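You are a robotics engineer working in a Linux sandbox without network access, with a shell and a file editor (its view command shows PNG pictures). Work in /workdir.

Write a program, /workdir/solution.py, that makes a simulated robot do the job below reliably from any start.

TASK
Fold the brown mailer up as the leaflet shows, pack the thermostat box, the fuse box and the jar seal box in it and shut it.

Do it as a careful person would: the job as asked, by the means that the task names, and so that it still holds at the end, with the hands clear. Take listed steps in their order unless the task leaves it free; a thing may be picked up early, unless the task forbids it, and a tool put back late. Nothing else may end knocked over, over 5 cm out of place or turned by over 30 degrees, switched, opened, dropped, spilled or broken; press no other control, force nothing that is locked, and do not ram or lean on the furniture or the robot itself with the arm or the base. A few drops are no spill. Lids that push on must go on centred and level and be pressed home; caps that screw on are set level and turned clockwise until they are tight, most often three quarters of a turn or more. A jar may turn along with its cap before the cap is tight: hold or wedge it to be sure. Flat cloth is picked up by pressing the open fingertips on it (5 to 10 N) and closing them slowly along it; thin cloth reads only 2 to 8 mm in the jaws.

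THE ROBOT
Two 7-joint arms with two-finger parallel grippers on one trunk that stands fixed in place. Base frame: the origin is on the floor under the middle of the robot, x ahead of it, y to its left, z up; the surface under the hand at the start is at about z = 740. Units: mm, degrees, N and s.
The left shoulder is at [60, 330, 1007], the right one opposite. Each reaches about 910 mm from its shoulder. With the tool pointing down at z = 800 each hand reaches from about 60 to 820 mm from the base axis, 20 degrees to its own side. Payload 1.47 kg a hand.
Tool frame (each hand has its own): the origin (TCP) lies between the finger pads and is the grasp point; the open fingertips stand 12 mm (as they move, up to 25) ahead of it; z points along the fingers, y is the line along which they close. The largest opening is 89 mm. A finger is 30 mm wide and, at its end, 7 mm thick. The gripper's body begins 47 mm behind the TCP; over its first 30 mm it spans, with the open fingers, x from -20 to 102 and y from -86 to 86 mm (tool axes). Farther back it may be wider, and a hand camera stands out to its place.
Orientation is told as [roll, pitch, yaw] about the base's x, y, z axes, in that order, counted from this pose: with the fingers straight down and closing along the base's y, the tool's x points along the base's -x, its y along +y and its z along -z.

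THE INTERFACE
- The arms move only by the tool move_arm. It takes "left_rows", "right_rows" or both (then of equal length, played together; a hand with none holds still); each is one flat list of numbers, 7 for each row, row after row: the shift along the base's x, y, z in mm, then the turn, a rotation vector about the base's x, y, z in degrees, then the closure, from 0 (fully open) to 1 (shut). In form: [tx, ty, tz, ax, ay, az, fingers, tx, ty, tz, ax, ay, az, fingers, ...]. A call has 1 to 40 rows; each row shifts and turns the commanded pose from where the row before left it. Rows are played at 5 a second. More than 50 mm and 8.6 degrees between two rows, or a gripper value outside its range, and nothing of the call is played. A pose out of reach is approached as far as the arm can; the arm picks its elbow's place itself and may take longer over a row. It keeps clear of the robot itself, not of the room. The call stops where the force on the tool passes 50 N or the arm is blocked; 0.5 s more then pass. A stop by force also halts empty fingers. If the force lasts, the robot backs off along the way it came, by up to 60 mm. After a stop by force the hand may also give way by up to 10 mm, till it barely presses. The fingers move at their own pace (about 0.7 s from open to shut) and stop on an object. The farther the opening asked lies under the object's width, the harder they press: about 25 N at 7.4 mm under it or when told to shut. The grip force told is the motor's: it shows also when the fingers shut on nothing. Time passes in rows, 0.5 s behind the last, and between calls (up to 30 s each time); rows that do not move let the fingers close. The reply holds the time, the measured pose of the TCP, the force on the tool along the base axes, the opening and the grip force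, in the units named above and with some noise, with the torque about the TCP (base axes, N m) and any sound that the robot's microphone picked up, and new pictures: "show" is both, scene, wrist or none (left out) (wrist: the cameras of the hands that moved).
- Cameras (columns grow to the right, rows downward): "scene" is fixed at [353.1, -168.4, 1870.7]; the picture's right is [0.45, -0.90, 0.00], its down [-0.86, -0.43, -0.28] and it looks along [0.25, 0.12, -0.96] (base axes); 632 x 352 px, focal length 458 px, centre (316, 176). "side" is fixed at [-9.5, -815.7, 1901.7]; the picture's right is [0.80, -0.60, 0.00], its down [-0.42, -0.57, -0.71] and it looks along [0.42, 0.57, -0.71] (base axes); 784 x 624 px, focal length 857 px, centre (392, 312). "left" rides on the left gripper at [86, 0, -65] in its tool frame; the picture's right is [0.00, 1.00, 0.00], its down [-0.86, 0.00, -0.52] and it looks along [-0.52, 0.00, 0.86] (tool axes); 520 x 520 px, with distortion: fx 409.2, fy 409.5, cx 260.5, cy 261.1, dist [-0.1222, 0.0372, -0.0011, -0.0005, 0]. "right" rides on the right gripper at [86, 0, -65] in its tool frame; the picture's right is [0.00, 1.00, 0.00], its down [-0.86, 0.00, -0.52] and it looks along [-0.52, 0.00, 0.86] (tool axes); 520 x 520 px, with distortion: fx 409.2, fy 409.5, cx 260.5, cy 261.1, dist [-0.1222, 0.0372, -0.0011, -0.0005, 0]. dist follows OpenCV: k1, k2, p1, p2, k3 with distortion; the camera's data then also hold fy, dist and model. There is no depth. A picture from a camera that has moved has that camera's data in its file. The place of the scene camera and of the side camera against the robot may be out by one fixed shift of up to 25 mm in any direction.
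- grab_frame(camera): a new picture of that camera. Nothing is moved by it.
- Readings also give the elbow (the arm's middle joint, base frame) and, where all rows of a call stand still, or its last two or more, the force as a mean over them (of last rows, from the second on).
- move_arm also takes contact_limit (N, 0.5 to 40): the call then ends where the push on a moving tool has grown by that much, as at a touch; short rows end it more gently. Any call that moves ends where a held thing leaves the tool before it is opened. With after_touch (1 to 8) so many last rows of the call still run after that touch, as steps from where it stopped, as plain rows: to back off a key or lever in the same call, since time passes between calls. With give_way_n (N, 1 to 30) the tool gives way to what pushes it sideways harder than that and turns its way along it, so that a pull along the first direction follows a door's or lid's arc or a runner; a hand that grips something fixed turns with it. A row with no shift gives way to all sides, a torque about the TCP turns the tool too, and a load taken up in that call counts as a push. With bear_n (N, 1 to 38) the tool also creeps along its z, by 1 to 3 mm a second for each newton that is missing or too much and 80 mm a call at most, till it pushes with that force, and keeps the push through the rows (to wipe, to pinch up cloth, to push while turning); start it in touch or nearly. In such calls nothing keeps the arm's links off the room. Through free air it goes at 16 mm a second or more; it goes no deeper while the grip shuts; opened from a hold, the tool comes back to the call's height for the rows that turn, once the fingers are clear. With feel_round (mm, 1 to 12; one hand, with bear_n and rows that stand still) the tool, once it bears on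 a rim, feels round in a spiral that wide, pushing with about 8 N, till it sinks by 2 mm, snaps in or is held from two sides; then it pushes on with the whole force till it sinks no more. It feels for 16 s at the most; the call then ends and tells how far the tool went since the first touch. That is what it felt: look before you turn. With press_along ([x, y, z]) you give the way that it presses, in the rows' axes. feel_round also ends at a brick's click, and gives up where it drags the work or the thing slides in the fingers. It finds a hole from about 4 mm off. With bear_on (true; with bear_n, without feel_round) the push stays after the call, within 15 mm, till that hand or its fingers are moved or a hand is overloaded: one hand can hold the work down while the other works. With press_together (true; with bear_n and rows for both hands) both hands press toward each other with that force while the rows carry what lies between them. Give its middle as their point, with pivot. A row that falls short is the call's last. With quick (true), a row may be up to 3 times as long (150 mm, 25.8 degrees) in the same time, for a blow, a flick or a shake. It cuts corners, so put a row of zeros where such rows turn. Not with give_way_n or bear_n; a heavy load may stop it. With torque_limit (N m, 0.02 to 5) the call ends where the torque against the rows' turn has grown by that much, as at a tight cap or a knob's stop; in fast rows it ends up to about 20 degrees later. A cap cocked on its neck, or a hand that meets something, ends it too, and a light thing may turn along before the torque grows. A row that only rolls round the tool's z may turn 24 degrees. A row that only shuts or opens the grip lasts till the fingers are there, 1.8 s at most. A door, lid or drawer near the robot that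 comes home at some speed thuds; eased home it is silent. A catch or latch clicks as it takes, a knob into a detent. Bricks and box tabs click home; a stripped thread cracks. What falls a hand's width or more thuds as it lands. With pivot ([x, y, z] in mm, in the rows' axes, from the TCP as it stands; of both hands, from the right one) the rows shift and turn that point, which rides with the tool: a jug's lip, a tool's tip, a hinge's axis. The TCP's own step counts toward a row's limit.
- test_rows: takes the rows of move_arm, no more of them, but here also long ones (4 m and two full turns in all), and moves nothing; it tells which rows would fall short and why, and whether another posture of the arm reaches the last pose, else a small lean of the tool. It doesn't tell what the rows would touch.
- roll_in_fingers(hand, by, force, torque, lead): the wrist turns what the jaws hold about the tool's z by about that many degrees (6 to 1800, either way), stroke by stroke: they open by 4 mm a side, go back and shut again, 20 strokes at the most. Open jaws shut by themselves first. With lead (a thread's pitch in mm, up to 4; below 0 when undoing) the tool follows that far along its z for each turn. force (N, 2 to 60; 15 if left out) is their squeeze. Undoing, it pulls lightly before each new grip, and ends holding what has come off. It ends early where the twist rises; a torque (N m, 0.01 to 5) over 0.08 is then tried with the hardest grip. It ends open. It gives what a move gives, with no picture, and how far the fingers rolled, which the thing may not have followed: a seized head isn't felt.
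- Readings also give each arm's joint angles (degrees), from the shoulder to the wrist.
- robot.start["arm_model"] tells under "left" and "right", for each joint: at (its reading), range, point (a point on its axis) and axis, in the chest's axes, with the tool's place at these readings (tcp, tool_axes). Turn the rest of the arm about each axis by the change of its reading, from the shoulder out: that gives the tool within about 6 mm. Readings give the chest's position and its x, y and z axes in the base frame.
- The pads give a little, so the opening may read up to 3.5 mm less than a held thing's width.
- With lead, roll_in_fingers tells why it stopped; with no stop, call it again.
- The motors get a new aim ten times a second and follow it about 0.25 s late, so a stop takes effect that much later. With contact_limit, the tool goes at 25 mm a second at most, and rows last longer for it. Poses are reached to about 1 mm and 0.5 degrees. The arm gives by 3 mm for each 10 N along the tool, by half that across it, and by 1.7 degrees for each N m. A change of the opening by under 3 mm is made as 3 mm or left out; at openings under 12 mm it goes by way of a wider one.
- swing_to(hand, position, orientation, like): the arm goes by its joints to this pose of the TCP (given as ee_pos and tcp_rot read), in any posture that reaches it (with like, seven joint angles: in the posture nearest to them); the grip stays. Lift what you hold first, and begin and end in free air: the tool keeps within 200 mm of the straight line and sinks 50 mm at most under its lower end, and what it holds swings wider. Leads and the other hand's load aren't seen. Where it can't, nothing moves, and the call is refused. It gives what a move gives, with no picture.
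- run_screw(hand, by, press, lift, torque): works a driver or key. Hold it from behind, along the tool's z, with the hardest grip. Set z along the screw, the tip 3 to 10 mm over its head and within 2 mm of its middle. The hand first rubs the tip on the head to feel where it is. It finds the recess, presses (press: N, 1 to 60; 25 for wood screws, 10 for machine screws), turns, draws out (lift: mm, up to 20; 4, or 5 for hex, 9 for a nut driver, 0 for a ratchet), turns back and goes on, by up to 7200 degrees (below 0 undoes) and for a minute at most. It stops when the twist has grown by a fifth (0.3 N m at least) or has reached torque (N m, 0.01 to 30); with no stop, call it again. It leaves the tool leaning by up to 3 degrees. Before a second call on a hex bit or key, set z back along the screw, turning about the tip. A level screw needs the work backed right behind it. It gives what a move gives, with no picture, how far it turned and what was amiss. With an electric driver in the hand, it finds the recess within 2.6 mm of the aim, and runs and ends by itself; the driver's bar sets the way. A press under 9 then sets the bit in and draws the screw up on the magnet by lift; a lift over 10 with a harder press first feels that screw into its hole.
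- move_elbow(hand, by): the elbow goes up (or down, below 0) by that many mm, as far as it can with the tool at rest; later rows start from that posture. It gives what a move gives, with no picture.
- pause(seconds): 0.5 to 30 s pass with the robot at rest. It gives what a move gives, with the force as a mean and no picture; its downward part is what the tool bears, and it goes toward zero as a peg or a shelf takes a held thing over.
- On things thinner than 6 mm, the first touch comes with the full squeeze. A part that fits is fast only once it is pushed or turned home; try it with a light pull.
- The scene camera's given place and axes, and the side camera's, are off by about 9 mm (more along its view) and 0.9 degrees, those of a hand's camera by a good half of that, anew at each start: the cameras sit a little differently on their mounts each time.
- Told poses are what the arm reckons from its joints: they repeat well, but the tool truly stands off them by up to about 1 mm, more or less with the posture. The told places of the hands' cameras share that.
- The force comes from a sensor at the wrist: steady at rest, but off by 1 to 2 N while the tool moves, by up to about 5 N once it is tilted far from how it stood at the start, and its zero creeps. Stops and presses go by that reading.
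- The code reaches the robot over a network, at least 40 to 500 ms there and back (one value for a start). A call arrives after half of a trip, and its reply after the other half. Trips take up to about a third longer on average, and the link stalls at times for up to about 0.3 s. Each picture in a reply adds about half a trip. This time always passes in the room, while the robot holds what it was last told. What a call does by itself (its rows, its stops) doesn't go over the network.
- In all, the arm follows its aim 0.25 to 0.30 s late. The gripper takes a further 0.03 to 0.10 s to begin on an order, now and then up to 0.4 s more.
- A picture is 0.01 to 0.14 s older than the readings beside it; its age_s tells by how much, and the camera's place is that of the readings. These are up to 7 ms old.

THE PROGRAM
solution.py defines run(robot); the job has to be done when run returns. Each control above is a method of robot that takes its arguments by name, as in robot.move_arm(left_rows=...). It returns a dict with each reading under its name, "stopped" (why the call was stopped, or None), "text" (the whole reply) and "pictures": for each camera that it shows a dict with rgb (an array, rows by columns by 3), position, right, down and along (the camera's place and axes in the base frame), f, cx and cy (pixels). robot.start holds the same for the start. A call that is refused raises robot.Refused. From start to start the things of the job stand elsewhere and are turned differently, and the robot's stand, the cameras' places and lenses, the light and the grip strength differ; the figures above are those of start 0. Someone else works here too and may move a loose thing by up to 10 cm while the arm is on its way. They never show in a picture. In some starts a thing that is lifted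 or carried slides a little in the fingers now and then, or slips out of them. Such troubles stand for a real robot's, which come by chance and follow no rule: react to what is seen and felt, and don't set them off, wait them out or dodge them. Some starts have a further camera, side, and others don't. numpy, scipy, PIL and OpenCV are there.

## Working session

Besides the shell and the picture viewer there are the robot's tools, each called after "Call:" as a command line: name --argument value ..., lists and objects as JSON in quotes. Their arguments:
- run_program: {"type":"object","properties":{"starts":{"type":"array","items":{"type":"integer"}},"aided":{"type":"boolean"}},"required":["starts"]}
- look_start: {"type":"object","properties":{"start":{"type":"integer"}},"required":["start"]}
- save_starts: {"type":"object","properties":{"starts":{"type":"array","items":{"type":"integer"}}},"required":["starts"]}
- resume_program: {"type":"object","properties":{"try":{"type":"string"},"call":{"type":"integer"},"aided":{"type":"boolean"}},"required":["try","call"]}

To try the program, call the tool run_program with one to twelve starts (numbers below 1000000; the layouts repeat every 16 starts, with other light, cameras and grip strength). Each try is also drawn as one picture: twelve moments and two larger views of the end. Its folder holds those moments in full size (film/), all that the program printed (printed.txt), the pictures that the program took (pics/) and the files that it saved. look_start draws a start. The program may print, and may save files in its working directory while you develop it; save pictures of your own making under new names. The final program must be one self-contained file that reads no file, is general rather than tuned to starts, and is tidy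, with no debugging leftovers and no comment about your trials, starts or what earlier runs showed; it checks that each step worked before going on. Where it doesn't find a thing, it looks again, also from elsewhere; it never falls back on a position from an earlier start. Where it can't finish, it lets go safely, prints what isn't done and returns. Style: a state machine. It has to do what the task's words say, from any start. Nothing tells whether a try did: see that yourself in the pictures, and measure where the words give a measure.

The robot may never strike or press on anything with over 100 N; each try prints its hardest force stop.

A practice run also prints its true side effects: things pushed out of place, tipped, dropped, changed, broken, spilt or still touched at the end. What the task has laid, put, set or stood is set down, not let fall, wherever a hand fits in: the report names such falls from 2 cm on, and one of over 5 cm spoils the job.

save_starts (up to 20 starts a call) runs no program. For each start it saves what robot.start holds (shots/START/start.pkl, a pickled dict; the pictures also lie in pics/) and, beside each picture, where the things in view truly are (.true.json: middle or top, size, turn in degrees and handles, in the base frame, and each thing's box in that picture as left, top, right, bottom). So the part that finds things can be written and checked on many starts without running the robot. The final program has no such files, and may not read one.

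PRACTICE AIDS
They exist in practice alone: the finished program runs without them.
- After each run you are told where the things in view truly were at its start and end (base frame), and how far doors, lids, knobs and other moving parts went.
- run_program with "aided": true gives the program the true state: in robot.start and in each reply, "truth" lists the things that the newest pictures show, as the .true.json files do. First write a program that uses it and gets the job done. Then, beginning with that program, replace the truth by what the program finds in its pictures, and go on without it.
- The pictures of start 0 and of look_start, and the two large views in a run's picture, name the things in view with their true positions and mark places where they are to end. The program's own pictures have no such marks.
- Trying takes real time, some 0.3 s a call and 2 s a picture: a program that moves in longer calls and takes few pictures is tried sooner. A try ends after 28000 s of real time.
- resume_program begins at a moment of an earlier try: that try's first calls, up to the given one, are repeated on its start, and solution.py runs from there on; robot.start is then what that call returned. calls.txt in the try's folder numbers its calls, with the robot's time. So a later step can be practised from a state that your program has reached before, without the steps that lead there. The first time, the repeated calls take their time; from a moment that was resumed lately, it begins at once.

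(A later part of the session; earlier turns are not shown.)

```bash
cd /workdir && cat src/e_fold.py
```

```text
# ---------------------------------------------------------------------------------- the tray

UPRIGHT = 72.0

# The back wall's fold, the lid's that goes with it and the wing's that keeps the hand clear of the
# rest. The hand turns the wall over by the lid first, and then presses it down.
BACK_ARC = [(0, 0, 42), (30, 4, 35), (60, 6, 22), (88, 7, -4), (105, 6, -14), (120, 4, -23), (133, 1, -34),
            (143, -5, -41), (153, -14, -42)]

# Where the inner finger's tip goes to raise a straight side wall or a curled one, and then to
# roll it in: v, w, lean, opening.
RAISE_STRAIGHT = [(196, 22, 50, 0), (188, 47, 50, 0), (166, 76, 50, 0), (139, 93, 50, 0), (112, 102, 50, 0),
                  (86, 102, 50, 0), (70, 96, 45, 0), (63, 90, 33, 58)]
RAISE_CURLED = [(150, 80, 50, 70), (100, 80, 45, 70), (66, 79, 35, 66)]
ROLL_IN = [(55, 76, 26, 60), (51, 62, 24, 58), (52, 49, 19, 50), (58, 38, 10, 42), (67, 29, 2, 33),
           (78, 26, 0, 22)]

# The folds of a side wall's outer half, top and inner half: flat, raised, curled and home.
SIDE_PARTS = 'outer', 'top', 'inner'
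SIDE_FOLDS = [(0, 0, 0), (25, 0, 0), (47, 0, 0), (49, 30, 3), (51, 57, 37), (90, 94, 85)]


def round_wall(side, v, w, lean, gap):
    """The pose of a hand that reaches round a side wall, by the tip of its inner finger.

    The more upright it is, the farther it leans to the front to keep its camera off the lid.
    """
    axes = turn(U, -side * lean) @ upright(180, 180, np.interp(lean, [26, 45], [30, 20]))
    return drawn_back(pad_on(vec(0, side * v, w), axes, gap, side * V), 5)


class Folding(Moves):
    """Set the tray up. Card springs back, so each crease is bent well past where it is to stay."""

    def crease_front_wall(self, hand):
        """Get under the front wall beyond the table's edge and push it over with shut fingers."""
        def push(angle):
            reach = 58.7 if angle < 50 else np.interp(angle, [50, 90], [41.7, 45.0])
            point = panel_point('front', {'front': angle}, -49 - reach, -25, -CARD / 2)
            return back_on(point, upright(90, 180, 40), U, 17 if angle < 50 else 0)

        below = shifted(push(0), -10 * W)
        hand.travel(shifted(below, vec(-25, 0, 50)), 120)
        hand.move(shifted(below, -25 * U), below, step=8)
        hand.tare()
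        hand.move(*[push(angle) for angle in np.arange(0, 151, 5.0)], hold=2)
        for _ in range(8):
            u, _, w = hand.measured.tip
            missing = azimuth((u + 49, w - CARD / 2)) - 30.5
            self.note(f'front {153 - missing:.0f}', hand)  # DEV
            if missing < 2 or np.linalg.norm(hand.force) > 30:
                break
            hand.shift(vec(0.45, 0, -0.9) * min(missing, 5), step=1.5, hold=2)
        hand.move(*[push(angle) for angle in np.arange(140, 59, -10.0)])
        hand.shift(vec(-15, 0, 60))
        self.eyes.state.update({'front': 86.0, ('front ear', LEFT): -18.0, ('front ear', RIGHT): -18.0})

    def get_under(self, hand, holder, rim, angle, *way):
        """Have the holder tilt the mailer about its far rim while a finger goes under its near one.

        If the wall has slid in the holder's fingers, the holder does not come all the way down again.
        """
        level = holder.pose
        for _ in range(3):
            holder.move(turned(level, U, hand.side * angle, vec(0, -hand.side * rim, 0)), step=3, hold=1)
            self.note('tilted', hand, True)  # DEV
            hand.move(*way, step=7)
            holder.move(level, step=3, hold=2)
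            self.note('level', holder)  # DEV
            require(holder.opening > 1.2, f'the wall has slipped out of the {holder.name} hand')
            if holder.measured.tip[2] < level.tip[2] + 3.5:
                return
            hand.move(way[0], step=7)
            holder.set_gap(14.0)
            self.pinch(holder, level)
        raise StepFailed(f'the wall keeps sliding in the {holder.name} hand')

    def scoop_wing(self, hand, holder):
        """Get a finger under the left wing, raise it and pinch it."""
        wing, lying = ('wing', LEFT), self.eyes.fold('back') < 12
        axes, shift = panel_pose('lid', {} if lying else self.eyes.state)
        tool = panel_pose(wing, {wing: 42})[0] @ upright(180, 90, 90)

        def at(point, gap=50.0):
            return pad_on(axes @ point + shift, axes @ tool, gap, axes @ -V)

        if lying:
            hand.travel(at(vec(132, 146, 25)), 100)
            self.get_under(hand, holder, 93, 8, at(vec(132, 140, 8)), at(vec(132, 104, 8)))
        else:
            hand.travel(at(vec(132, 146, 0)), 100)
            hand.move(at(vec(132, 140, -4)), at(vec(132, 104, -4)), step=6)
        under = panel_point(wing, {wing: 42}, 132, 95, -CARD / 2)
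        hand.move(at(under), at(under, 14.0), step=4)
        self.pinch(hand, at(panel_point(wing, {wing: 42}, 132, 95), 0.0))

    def crease_back_wall(self, hand, holder):
        """Lead the back wall over by the lid's wing, and press it down toward the bottom."""
        def grip(wall):
            lid, flap = along(BACK_ARC, wall)
            folds = {'back': wall, 'lid': lid, ('wing', LEFT): flap}
            axes = panel_pose(('wing', LEFT), folds)[0] @ upright(180, 90, 90)
            return Pose(panel_point(('wing', LEFT), folds, 132, 95), axes, 0.0)

        def arc(first, last, off=(0.0, 0.0, 0.0)):
            return [shifted(grip(wall), off) for wall in np.linspace(first, last, int(abs(last - first) / 4) + 2)[1:]]

        hand.tare()
        first = self.eyes.fold('back')
        if first > 55:
            hand.travel(drawn_back(grip(first)._replace(gap=60.0), 60), 100)
            hand.move(grip(first)._replace(gap=60.0), step=10)
            self.pinch(hand, grip(first))
        else:
            self.scoop_wing(hand, holder)
        # The lid is to come over the front wall: the holder makes way and pins the blank's far end
        # at one point, about which it can turn after the leading hand.
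        self.let_go(holder)
        holder.travel(Pose(vec(0, -185, 28), upright(-90, -90, 38), 0.0), 90)
        self.pin(holder)
        hand.move(*arc(first, 90), hold=1)
        self.note('90', hand)  # DEV
        require(hand.opening > 1.2, 'the wing has slipped out of the fingers')
        hand.move(*arc(90, 140, vec(-2, 0, -2)), *arc(140, 152, vec(-5, 0, -5)), hold=2)
        for _ in range(10):
            self.note('back', hand)  # DEV
            if hand.measured.tip[2] < 38 or np.linalg.norm(hand.force) > 32:
                break
            hand.shift(vec(-1.5, 0, -3.5), step=1.5, hold=2)
        self.note('back pressed', hand, True)  # DEV
        hand.move(*arc(152, 124, -4 * U), *[pose._replace(gap=44.0) for pose in arc(120, 92)], hold=1)
        hand.move(drawn_back(hand.pose, 70))
        holder.lift_off(70 * W)
        self.eyes.state.update({'back': 92.0, 'lid': 0.0, ('wing', LEFT): -18.0, ('back ear', LEFT): -35.0})

    def fold_ear(self, hand, end):
        """Sweep an ear round its hinge with one finger and squeeze it to its wall."""
        way = 1 if end == 'back' else -1
        out = hand.side * (112 if end == 'back' else 90)
        axes = upright(out, out, 58)

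        def at(inward, outward, gap=50.0):
            corner = vec(way * (49 - inward), hand.side * (90 + outward), 0)
            tip = pad_on(corner - 15 * axes[:, 0], axes, gap, way * U).tip
            return Pose(vec(*tip[:2], 20), axes, gap)

        cos, sin = cos_sin(min(self.eyes.fold((end + ' ear', hand.side)), -10))
        first = 46 * sin - 27
        hand.travel(at(first, 58), 20 if hand.pose.tip[2] < 40 else 90)
        hand.move(at(first, 46 * cos - 19), step=15)
        hand.move(at(-14, 27), at(6, 21), at(17, 11), at(21, 0), step=7, hold=4)
        bent = hand.force
        hand.move(at(21, -24), step=7)
        hand.move(at(11, -24, 20.0 if end == 'back' else 13.0), step=4, hold=3)
        hand.move(at(21, -24), step=6, hold=1)
        hand.move(at(21, 8), at(10, 64), step=15, hold=4)
        print('   ear', end, bent - hand.force)  # DEV
        require(hand.side * (bent - hand.force)[1] > 0.4, f'the {end} ear was not felt')
        self.eyes.state[end + ' ear', hand.side] = 85.0

    def right_back_wall(self, hand):
        """Nudge the lid from behind, so that the back wall stands upright and its ears lie level."""
        def behind(u, v=55):
            return Pose(vec(u, hand.side * v, 110), upright(hand.side * 60, hand.side * 60, 55), 0.0)

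        hand.travel(behind(102, 160), 110)
        hand.move(behind(102), behind(85))
        hand.move(behind(41), step=10, hold=2)
        self.note('nudge', hand, True)  # DEV
        hand.move(behind(90), step=10)
        hand.move(behind(98, 160))
        self.note('nudged', hand, True)  # DEV
        self.eyes.state['back'] = 90.0

    def roll_side_wall(self, hand, holder):
        """Raise a side wall and roll its inner half in over the ears."""
        side = hand.side
        if self.eyes.fold(('top', side)) > 45:
            raising = [round_wall(side, *key) for key in RAISE_CURLED]
            hand.travel(raising[0], 110)
        else:
            raising = [round_wall(side, *key) for key in RAISE_STRAIGHT]
            hand.travel(shifted(raising[0], vec(0, side * 40, 15)), 110)
            rim, angle = (94, 11) if self.eyes.fold(('outer', -side)) > 45 else (215, 8)
            self.get_under(hand, holder, rim, angle, shifted(raising[0], side * 30 * V), raising[0])
        hand.move(*raising[1:], *[round_wall(side, *key) for key in ROLL_IN], step=6, hold=1)

    def lock_side_wall(self, hand):
        """Squeeze a rolled side wall and press it down till its tab clicks into the bottom."""
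        side = hand.side
        shut, pivot = round_wall(side, 90, 26, 0, 0), vec(0, side * 95, 26)
        if hand.pose.tip[2] > 50:
            hand.travel(drawn_back(shut._replace(gap=30.0), 55), 90)
            require(not hand.touch(shut.tip - hand.pose.tip, 8.0, step=4.0), 'the fingers do not get round the wall')
        hand.move(shut, step=4, hold=3)
        for _ in range(3):
            # Rolling the jaws lifts the inner half, so that its tab slides on over the bottom.
            hand.move(turned(shut, U, -side * 10, pivot), step=3, hold=2)
            hand.move(turned(shut, U, side * 5, pivot), step=3, hold=2)
            self.note('rolled', hand, True)  # DEV
            if hand.opening < 12.5:
                break
        require(6 < hand.opening < 12.5, 'the inner wall does not lie against the outer one')
        self.release(hand, 30.0, 55.0)
        hand.move(Pose(vec(-4, side * 87, 76), shut.axes, 0.0), hold=2)
        hand.tare()
        require(hand.touch(-20 * W, 3.0), 'the side wall does not stand')
        self.note('touched', hand, True)  # DEV
        hand.bear(-W, 26.0, hold=8)
        self.note('pressed', hand, True)  # DEV
        hand.lift_off(40 * W)
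        require(self.rig.clicked, 'the side wall does not click home')
        self.eyes.state.update({(part, side): 90.0 for part in SIDE_PARTS + ('front ear', 'back ear')})
```

```bash
cd /workdir; wc -l src/*.py; cat build.sh
```

```text
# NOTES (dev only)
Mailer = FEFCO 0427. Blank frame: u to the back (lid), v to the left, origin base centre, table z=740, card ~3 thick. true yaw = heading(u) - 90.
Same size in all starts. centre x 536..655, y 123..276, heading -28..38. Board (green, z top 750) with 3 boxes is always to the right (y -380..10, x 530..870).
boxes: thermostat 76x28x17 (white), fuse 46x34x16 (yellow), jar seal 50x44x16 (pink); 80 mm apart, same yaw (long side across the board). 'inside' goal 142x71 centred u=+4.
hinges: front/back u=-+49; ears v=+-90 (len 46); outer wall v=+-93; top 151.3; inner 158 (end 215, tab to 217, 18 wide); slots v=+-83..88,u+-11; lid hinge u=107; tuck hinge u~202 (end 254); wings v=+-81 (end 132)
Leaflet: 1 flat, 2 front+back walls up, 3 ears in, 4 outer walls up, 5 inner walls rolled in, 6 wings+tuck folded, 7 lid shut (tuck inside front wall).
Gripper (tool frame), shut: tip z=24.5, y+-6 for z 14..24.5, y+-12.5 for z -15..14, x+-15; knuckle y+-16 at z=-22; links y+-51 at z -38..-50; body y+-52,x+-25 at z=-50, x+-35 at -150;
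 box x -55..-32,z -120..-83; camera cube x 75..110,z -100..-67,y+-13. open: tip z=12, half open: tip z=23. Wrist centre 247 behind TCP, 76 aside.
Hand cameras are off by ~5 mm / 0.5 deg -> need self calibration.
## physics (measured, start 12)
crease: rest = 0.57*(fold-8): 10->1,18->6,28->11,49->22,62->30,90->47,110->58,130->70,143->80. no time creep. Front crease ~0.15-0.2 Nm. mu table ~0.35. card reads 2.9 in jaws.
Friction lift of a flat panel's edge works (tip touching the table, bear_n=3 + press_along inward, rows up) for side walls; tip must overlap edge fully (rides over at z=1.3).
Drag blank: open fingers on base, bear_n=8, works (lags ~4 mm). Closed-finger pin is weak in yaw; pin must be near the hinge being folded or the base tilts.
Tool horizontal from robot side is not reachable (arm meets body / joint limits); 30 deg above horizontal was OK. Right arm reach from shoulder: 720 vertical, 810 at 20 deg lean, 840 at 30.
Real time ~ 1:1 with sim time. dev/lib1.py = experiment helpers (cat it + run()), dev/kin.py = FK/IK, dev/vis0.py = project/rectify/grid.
## layout
table edge parallel to y: x approx per start 0:450 1:500 2:490 3:535 4:450 5:495 6:440 7:455 8:505 9:455 10:455 11:450 12:425 13:515 14:435 15:485. leaflet foot ~410 behind edge. Board ~285x125, 10 thick.
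Moving the mailer >5 cm is not flagged. j7 limit is where the camera points to own shoulder: L yaw in [-13,337], R yaw in [-312,38].
## PLAN (L=left hand, R=right hand)
0 calibrate cams on flat blank; drag so the front wall overhangs ~40.
1 back wall: R pins base (open, lean fwd 35); L friction-lifts left wing with pad of lower finger, leans, slides in, pinches wing (yaw 180), drives lid hinge on its arc to 120 (lid -15), R off, on to ~155 (strut on table, no holder needed), back, release -> rest ~85.
2 front wall: R pins base u~+25; L pad under overhang (yaw 270, lean 35), pushes to ~155.
3 ears only need ~115 fold (rest ~60): outer wall pushes them in. back ear: tool leaning out 45-50, camera up.
4 side wall: pass 1 friction lift + pinch/pre-crease; pass 2 V-block with open jaws (B on outer wall, A on inner), rotate to vertical, descend + squeeze -> click. Left by L (R pins base), then L pinches finished wall, R does right side.
5 pack (R fetches; keep |v|<70, u>-40). 6 wings: other hand pinches tuck+lid; sweep wing, slide jaws over, squeeze (rest>=80). 7 close: tuck must be >=106 deg at entry (lid 32 deg up).
finger tip z in tool frame: -30+sqrt(55^2-(gap/2-8.6)^2).
## context 2
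dev/model.py = offline panels/gripper clearance (clear, hands, draw). ori(yaw,toward,lean): body leans TOWARD azimuth. Working pose idea: x_c in 545..580, y_c=max(200,board+252), heading 0; one primitive lift_edge (touch table or depth -6) for wing/front/sides.
  136 src/a_geometry.py
  325 src/b_hands.py
  171 src/c_1fit.py
  134 src/c_2eyes.py
  113 src/c_3eyes.py
  184 src/d_job.py
  215 src/e_fold.py
  142 src/f_pack.py
  105 src/g_lid.py
  250 src/h_states.py
 1775 total
#!/bin/bash
# usage: [EXP=file] build.sh [final | RUN STATE [nth]]   -> solution.py
cd /workdir
if [ "$1" = final ]; then cat src/[a-h]_*.py | grep -v '# DEV' > solution.py
else cat src/[a-h]_*.py dev/harness.py $EXP > solution.py
python3 - "$@" >> solution.py <<'PY'
import sys,pickle,glob
if len(sys.argv)<3: print('RESUME=None')
else:
    d=glob.glob(f'/workdir/runs/{sys.argv[1]}*')[0]; f=glob.glob(d+'/**/log.pkl',recursive=True)[0]
    e=[e for e in pickle.load(open(f,'rb')) if e[0]=='state' and e[1]==sys.argv[2]][int(sys.argv[3]) if len(sys.argv)>3 else 0]
    print('RESUME=',repr(pickle.dumps(e))); print('resume',d,'after move',e[2],file=sys.stderr)
PY
fi
python3 -c "import ast;ast.parse(open('/workdir/solution.py').read())"
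```

```bash
cd /workdir && cat src/h_states.py src/d_job.py
```

```text
# ---------------------------------------------------------------------------------- the job

class Job(Folding, Packing, Closing):
    """The state machine. Each state does one step, checks it and names the state to follow."""

    def __init__(self, robot):
        super().__init__(robot)
        self.packed = set()

    def run(self, state='survey'):
        tries, failed = Counter(), False
        while state != 'done':
            tries[state, len(self.packed)] += 1
            if tries[state, len(self.packed)] > (9 if state == 'pack' else 5):
                self.back_off()
                print(f"Not done: {state.replace('_', ' ')} and the steps after it.")
                return
            try:
                self.note('STATE ' + state)  # DEV
                if failed and state != 'survey':
                    self.look(self.left, self.right, unsure=self.at_stake(state))
                state, failed = getattr(self, state)(), False
                self.rig.clicked = False
            except (StepFailed, self.rig.robot.Refused) as trouble:
                print(f"{state.replace('_', ' ')}: {trouble}")
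                failed = True
                self.back_off()
        print('The mailer is folded, packed and shut.')

    def at_stake(self, state):
        """For each part that a state folds, the sets of folds that it may have."""
        side = LEFT if 'left' in state else RIGHT
        if state.endswith('_side'):
            return [[{(part, side): fold for part, fold in zip(SIDE_PARTS, folds)} for folds in SIDE_FOLDS]]
        if state.endswith('_ears'):
            return [[{('back ear', side): fold} for fold in (-60, -45, -30, -15, 0, 20, 45, 85)]]
        if state == 'shut':
            flap_out = [{'lid': lid, 'tuck': tuck} for lid in np.arange(-10, 56, 5.0) for tuck in (65.0, 90.0)]
            return [flap_out + [{'lid': lid, 'tuck': 150 - lid * 2 / 3} for lid in np.arange(65, 91, 5.0)]]
        names = {'front_wall': ['front'], 'back_wall': ['back', ('wing', LEFT)], 'tuck': ['tuck'],
                 'wing': [('wing', side)]}
        return [[{name: fold} for fold in np.arange(-10, 101, 5.0)]
                for word, its in names.items() if word in state for name in its]

    def back_off(self):
        """Let go of everything and take both hands out of the way."""
        for hand in (self.right, self.left):
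            try:
                hand.take_measured_pose()
                if hand.holds and abs(hand.opening - hand.holds) < 4:
                    hand.touch(-hand.pose.tip[2] * W, 3.0, step=3.0)
                hand.holds = 0
                hand.try_move(hand.pose._replace(gap=min(hand.opening + 20, FULL_GAP)), hold=1)
                hand.try_move(drawn_back(hand.pose, 70), step=15)
                self.park(hand)
            except (StepFailed, self.rig.robot.Refused) as trouble:
                print(f'backing off: {trouble}')
        self.holding.clear()

    def check(self, state, *hands):
        """Look at the folds that a state has changed."""
        self.look(*hands, unsure=self.at_stake(state))

    def stands(self, name, angle=UPRIGHT):
        return self.eyes.fold(name) > angle

    def survey(self):
        eyes = self.eyes
        if not eyes.find_blank(eyes.view('scene')):
            self.park(self.left)
            self.park(self.right)
            if not eyes.find_blank(eyes.view('scene')):
                self.left.wander(looking_at(vec(30, 0, 0), upright(60), 520), 230)
                require(eyes.find_blank(eyes.view('left')), 'the blank was not found')
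        views = []
        for hand, rolls, lean in ((self.left, (40, 120, 200), 15), (self.right, (285, 185, 85), 25)):
            target = vec(50, hand.side * 60, 0)
            outward = azimuth(target - self.rig.frame.from_base(hand.shoulder))
            for roll in rolls:
                hand.wander(looking_at(target, upright(outward + roll, outward + 180, lean), 340), 150)
                views.append(eyes.view(hand.name))
            self.park(hand)
        eyes.calibrate(views + [eyes.view('scene')])
        if not eyes.board:
            eyes.find_board(self.view_from_above(self.rig.frame.from_base(vec(eyes.edge + 200, -170, TABLE))))
        require(eyes.board, 'the board with the small boxes was not found')
        return 'slide_to_edge'

    def slide_to_edge(self):
        for within in (6, 6, 9):
            if self.lies_at(*self.edge_place(), within):
                break
            self.drag(self.left, *self.edge_place())
            self.look(self.left)
        require(self.lies_at(*self.edge_place(), 12), "the blank does not follow to the table's edge")
        return 'front_wall'

    def front_wall(self):
        if not self.stands('front'):
            self.look(self.left, self.right)
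            self.approach(self.left, Pose(vec(31, 35, 25), upright(180, 90, 30), 0.0), 60)
            self.pin(self.left)
            if not self.lies_at(*self.edge_place(), 14):
                self.left.lift_off(70 * W)
                return 'slide_to_edge'
            self.crease_front_wall(self.right)
            self.check('front_wall', self.right)
            require(self.stands('front'), 'the front wall has sprung back')
            self.hold_front_wall(self.right)
            self.left.lift_off(70 * W)
            self.left.travel(Pose(vec(100, 200, 100), upright(180), 50.0))
        return 'back_wall'

    def back_wall(self):
        if not self.stands('back', 85):
            self.hand_over(self.right)
            self.carry(self.right, *self.creasing_place())
            self.look(self.left)
            self.crease_back_wall(self.left, self.right)
            self.check('back_wall', self.left, self.right)
            require(self.stands('back', 85), 'the back wall has sprung back')
        return 'right_ears'

    def ears(self, hand):
        holder = self.other(hand)
        self.hand_over(holder)
        self.carry(holder, *(self.folding_place() if hand is self.left else self.right_ear_place()))
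        self.check(hand.name + '_ears', hand)
        for end in ('back', 'front'):
            if not self.stands((end + ' ear', hand.side), 55):
                self.fold_ear(hand, end)
        self.check(hand.name + '_ears', hand)
        require(self.stands(('back ear', hand.side), 55), 'the back ear has sprung back')

    def right_ears(self):
        self.ears(self.right)
        return 'left_ears'

    def left_ears(self):
        self.ears(self.left)
        return 'left_side'

    def side(self, hand):
        holder, wall = self.other(hand), ('outer', hand.side)
        if self.rig.clicked and self.stands(wall, 82):
            return
        if self.holding.get(holder) != 'front':
            self.hand_over(holder)
            self.carry(holder, *self.folding_place())
        self.look(hand)
        self.rig.clicked = False
        if not self.stands(wall, 82):
            if not self.stands(('outer', holder.side), 82):
                self.right_back_wall(hand)
            self.roll_side_wall(hand, holder)
        self.lock_side_wall(hand)
        self.check(hand.name + '_side', hand)
        require(self.stands(wall, 82), 'the side wall has sprung back')

    def left_side(self):
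        self.side(self.left)
        return 'right_side'

    def right_side(self):
        self.side(self.right)
        return 'slide_to_boxes'

    def slide_tray(self, x, y, heading):
        self.hand_over(self.left)
        self.carry(self.left, x, y, heading)
        self.let_go(self.left)
        self.look(self.left, self.right)

    def slide_to_boxes(self):
        self.slide_tray(*self.packing_place())
        return 'pack'

    def pack(self):
        """Put one small box into the tray, or first to a place where it can be taken across."""
        if not self.lies_at(*self.packing_place(), 30):
            return 'slide_to_boxes'
        boxes = self.find_boxes([name for name in ITEMS if name not in self.packed])
        grip = self.choose_grip(boxes)
        if grip:
            self.pick(grip, boxes[grip.name])
            if grip.across:
                self.put_in(grip.name, grip.lean)
                self.packed.add(grip.name)
            else:
                self.bring_nearer(grip, boxes)
        elif any(self.in_tray(box) for box in boxes.values()):
            self.packed |= {name for name, box in boxes.items() if self.in_tray(box)}
        else:
            return 'make_room'
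        return 'pack' if len(self.packed) < len(ITEMS) else 'tuck'

    def make_room(self):
        """Slide the mailer away from a small box that lies too near it, and put that on the board."""
        x, y, heading = self.packing_place()
        self.park(self.right)
        self.slide_tray(x, y + 100, heading)
        boxes = self.find_boxes([name for name in ITEMS if name not in self.packed])
        grip = self.choose_grip(boxes)
        require(grip, 'no small box can be taken')
        self.pick(grip, boxes[grip.name])
        self.bring_nearer(grip, boxes)
        self.park(self.right)
        return 'slide_to_boxes'

    def tuck(self):
        if not self.stands('tuck', 50):
            self.hold_side_wall(self.left)
            self.look(self.right)
            self.crease_tuck(self.right)
            self.check('tuck', self.right)
            require(self.stands('tuck', 50), 'the tuck flap has sprung back')
        return 'right_wing'

    def wing(self, hand):
        if not self.stands(('wing', hand.side), 78):
            self.let_go(hand)
            self.hold_side_wall(self.other(hand))
            self.look(hand)
            self.fold_wing(hand)
            self.check(hand.name + '_wing', hand)
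            require(self.stands(('wing', hand.side), 78), 'the wing has sprung back')

    def right_wing(self):
        self.wing(self.right)
        return 'left_wing'

    def left_wing(self):
        self.wing(self.left)
        return 'shut'

    def shut(self):
        self.let_go(self.right)
        self.look(self.left, self.right)
        if not self.stands('lid', 61):
            self.lead_lid_in(self.left, self.right)
        self.press_lid(self.left)
        self.check('shut', self.left, self.right)
        require(self.stands('lid', 76), 'the lid does not stay shut')
        return 'done'


def run(robot):
    Job(robot).run()


# ---------------------------------------------------------------------------------- shared moves

def along(stops, at):
    """Interpolate a table whose first column rises."""
    stops = np.array(stops, float)
    return [np.interp(at, stops[:, 0], column) for column in stops.T[1:]]


def require(condition, complaint):
    if not condition:
        raise StepFailed(complaint)


BLANK_RIM = np.vstack(MAILER.placed({'x': 0, 'y': 0, 'z': 0, 'heading': 0})[0])
WALLED_RIM = BLANK_RIM[np.abs(BLANK_RIM[:, 0]) < 52]
EAR_ROOM = np.vstack([WALLED_RIM, prism(rectangle(50, 160, -195, -125), 0, 0, 10.0)[0]])
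TRAY_RIM = prism([(-52, -96), (52, -122), (52, 122), (-52, 96)], 0, 0, 10.0)[0]


class Moves:
    """What all steps need: to look, to hold the mailer and to slide it over the table."""

    def __init__(self, robot):
        self.rig = Rig(robot)
        self.left, self.right = self.rig.left, self.rig.right
        self.eyes = Eyes(self.rig)
        self.holding = {}

    def other(self, hand):
        return self.right if hand is self.left else self.left

    def park(self, hand):
        frame = self.rig.frame
        tip = frame.from_base(vec(420, hand.side * 540, TABLE + 250))
        hand.visit(Pose(tip, frame.axes.T @ upright(180 + 90 * hand.side), FULL_GAP), 230)

    def look(self, *hands, unsure=()):
        """Look at the mailer from its sides with these hands, and from farther off if need be."""
        for distance, lean in ((400, 65), (500, 40)):
            for hand in hands:
                out = 96 if hand is self.left else -112
                hand.visit(looking_at(vec(25, 0, 50), upright(out, out, lean), distance), 130)
            if self.eyes.locate(*hands, unsure=unsure):
                return
        raise StepFailed('the mailer was not recognised')

    def approach(self, hand, pose, height):
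        """Go to a pose near the mailer, and go after it if it has been moved meanwhile."""
        for _ in range(3):
            hand.travel(pose, height)
            require(self.eyes.locate(hand), 'the mailer is not where it was')
            if np.linalg.norm(hand.pose.tip - pose.tip) < 6:
                return hand.move(pose)
            hand.move(drawn_back(hand.pose, 50))
            self.look(hand)
        raise StepFailed('the mailer keeps moving')

    def pinch(self, hand, pose, layers=1):
        """Shut the fingers at a pose, and make sure that they hold so many layers of card."""
        def got_it():
            return abs(hand.opening - 3.1 * layers) < 1.5 + 0.8 * layers

        hand.move(pose._replace(gap=0.0), step=4, hold=3)
        if not got_it():
            self.note('late pinch', hand)  # DEV
            hand.wait(1.0)
        self.note('pinch', hand)  # DEV
        require(got_it(), f'the {hand.name} hand has not got the card')

    def release(self, hand, gap=36.0, by=45.0):
        hand.move(hand.pose._replace(gap=gap), hold=1)
        hand.move(drawn_back(hand.pose, by))

    def let_go(self, hand):
        """Let go of the wall that a hand holds, if any, and make room on its side."""
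        wall = self.holding.pop(hand, None)
        if wall:
            self.release(hand)
            hand.shift(vec(-40, hand.side * 140, 40))

    def hold_front_wall(self, hand):
        """Pinch the front wall from the front and set it upright."""
        def grip(fold, gap=0.0):
            axes = turn(W, -hand.side * 22) @ upright(180 + 90 * hand.side, 180, 90)
            return Pose(panel_point('front', {'front': fold}, -79, hand.side * 30),
                        panel_pose('front', {'front': fold})[0] @ axes, gap)

        if self.holding.get(hand) == 'front':
            return
        fold = np.clip(self.eyes.fold('front'), 70, 90)
        self.approach(hand, drawn_back(grip(fold, 46.0), 55), 85)
        hand.move(grip(fold, 46.0), step=12)
        self.pinch(hand, grip(fold))
        hand.move(*[grip(angle) for angle in np.linspace(fold, 89, 4)[1:]], hold=1)
        self.holding[hand] = 'front'
        self.eyes.state['front'] = 88.0

    def hold_side_wall(self, hand):
        if self.holding.get(hand) == 'side':
            return
        self.let_go(hand)
        grip = Pose(vec(-6, hand.side * 89.6, 45), upright(180, 180, 40), 36.0)
        self.approach(hand, drawn_back(grip, 60), 0)
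        hand.move(grip, step=12)
        self.pinch(hand, grip, 3)
        self.holding[hand] = 'side'

    def hand_over(self, hand):
        """Have this hand, and it alone, hold the front wall."""
        self.let_go(self.other(hand))
        self.hold_front_wall(hand)

    def clear_place(self, x, y, heading, rim, margin, setback):
        """The nearest place, to the left or a little nearer the robot, at which a rim keeps off the board.

        The mailer's middle stays that far behind the table's edge at least.
        """
        places = [(max(x - nearer, self.eyes.edge + setback), y + aside)
                  for aside in range(0, 400, 5) for nearer in range(0, 40, 5)]
        for place in sorted(places, key=lambda place: place[1] - place[0]):
            if distance_to(self.eyes.board, Frame(*place, TABLE, heading).to_base(rim)).min() >= margin:
                return (*place, heading)
        raise StepFailed('there is no room for the mailer')

    def edge_place(self):
        """Where the front wall stands out over the table's edge."""
        return self.clear_place(0, 200, 12, BLANK_RIM, 15, 67)

    def creasing_place(self):
        return self.clear_place(555, 205, 20, BLANK_RIM, 32, 66)

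    def right_ear_place(self):
        return self.clear_place(555, 205, 3, EAR_ROOM, 18, 42)

    def folding_place(self):
        return self.clear_place(555, 205, 15, WALLED_RIM, 32, 42)

    def packing_place(self):
        return self.clear_place(570, 115, 3, TRAY_RIM, 28, 62)

    def way_of_mailer(self, hand, x, y, heading, step):
        """The poses of a hand that takes the mailer along to a place."""
        frame = self.rig.frame
        spin, goal = wrap(heading - frame.heading), frame.from_base(vec(x, y, TABLE))
        count = int(np.ceil(max(np.linalg.norm(goal) / step, 3.5 * abs(spin) / step, 1)))
        return [shifted(turned(hand.pose, W, k * spin), k * goal) for k in np.linspace(0, 1, count + 1)[1:]]

    def lies_at(self, x, y, heading, within=7.0):
        frame = self.rig.frame
        return (np.hypot(*(frame.origin[:2] - (x, y))) < within
                and abs(wrap(frame.heading - heading)) < within / 2)

    def carry(self, hand, x, y, heading):
        """Slide the mailer over the table by the wall that the hand holds."""
        if not self.lies_at(x, y, heading):
            hand.move(*self.way_of_mailer(hand, x, y, heading, 12), hold=1)
            self.rig.frame = Frame(x, y, TABLE, heading)
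        require(hand.opening > 1.2, f'the wall has slipped out of the {hand.name} hand')

    def drag(self, hand, x, y, heading):
        """Slide the flat blank with the open fingertips pressed on it, first clear of the board."""
        self.approach(hand, Pose(vec(15, 145, 25), upright(180), FULL_GAP), 100)
        require(hand.touch(-30 * W, 3.0, step=2.5), 'the card is not under the fingers')
        hand.bear(-W, 18.0, hold=5)
        frame = self.rig.frame
        for place in ((frame.origin[0], max(y, frame.origin[1]), frame.heading), (x, y, heading)):
            if not self.lies_at(*place):
                hand.bear(-W, 18.0, *self.way_of_mailer(hand, *place, 8), hold=2)
                lag = (hand.pose.tip - hand.measured.tip) * (U + V)
                hand.bear(-W, 18.0, shifted(hand.pose, lag), hold=2)
                self.rig.frame = Frame(*place[:2], TABLE, place[2])
        hand.lift_off(60 * W)

    def pin(self, hand):
        """Press the card under the shut fingertips on the table and keep it so."""
        hand.tare()
        require(hand.touch(-30 * W, 4.0, step=2.5), 'the card is not under the fingers')
        for _ in range(2):
            hand.bear(-W, 22.0, hold=4)
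            hand.shift(0.7 * hand.force * (U + V), step=2.0)
        hand.bear(-W, 22.0, hold=4, bear_on=True)
        self.note('pin', hand)  # DEV
```

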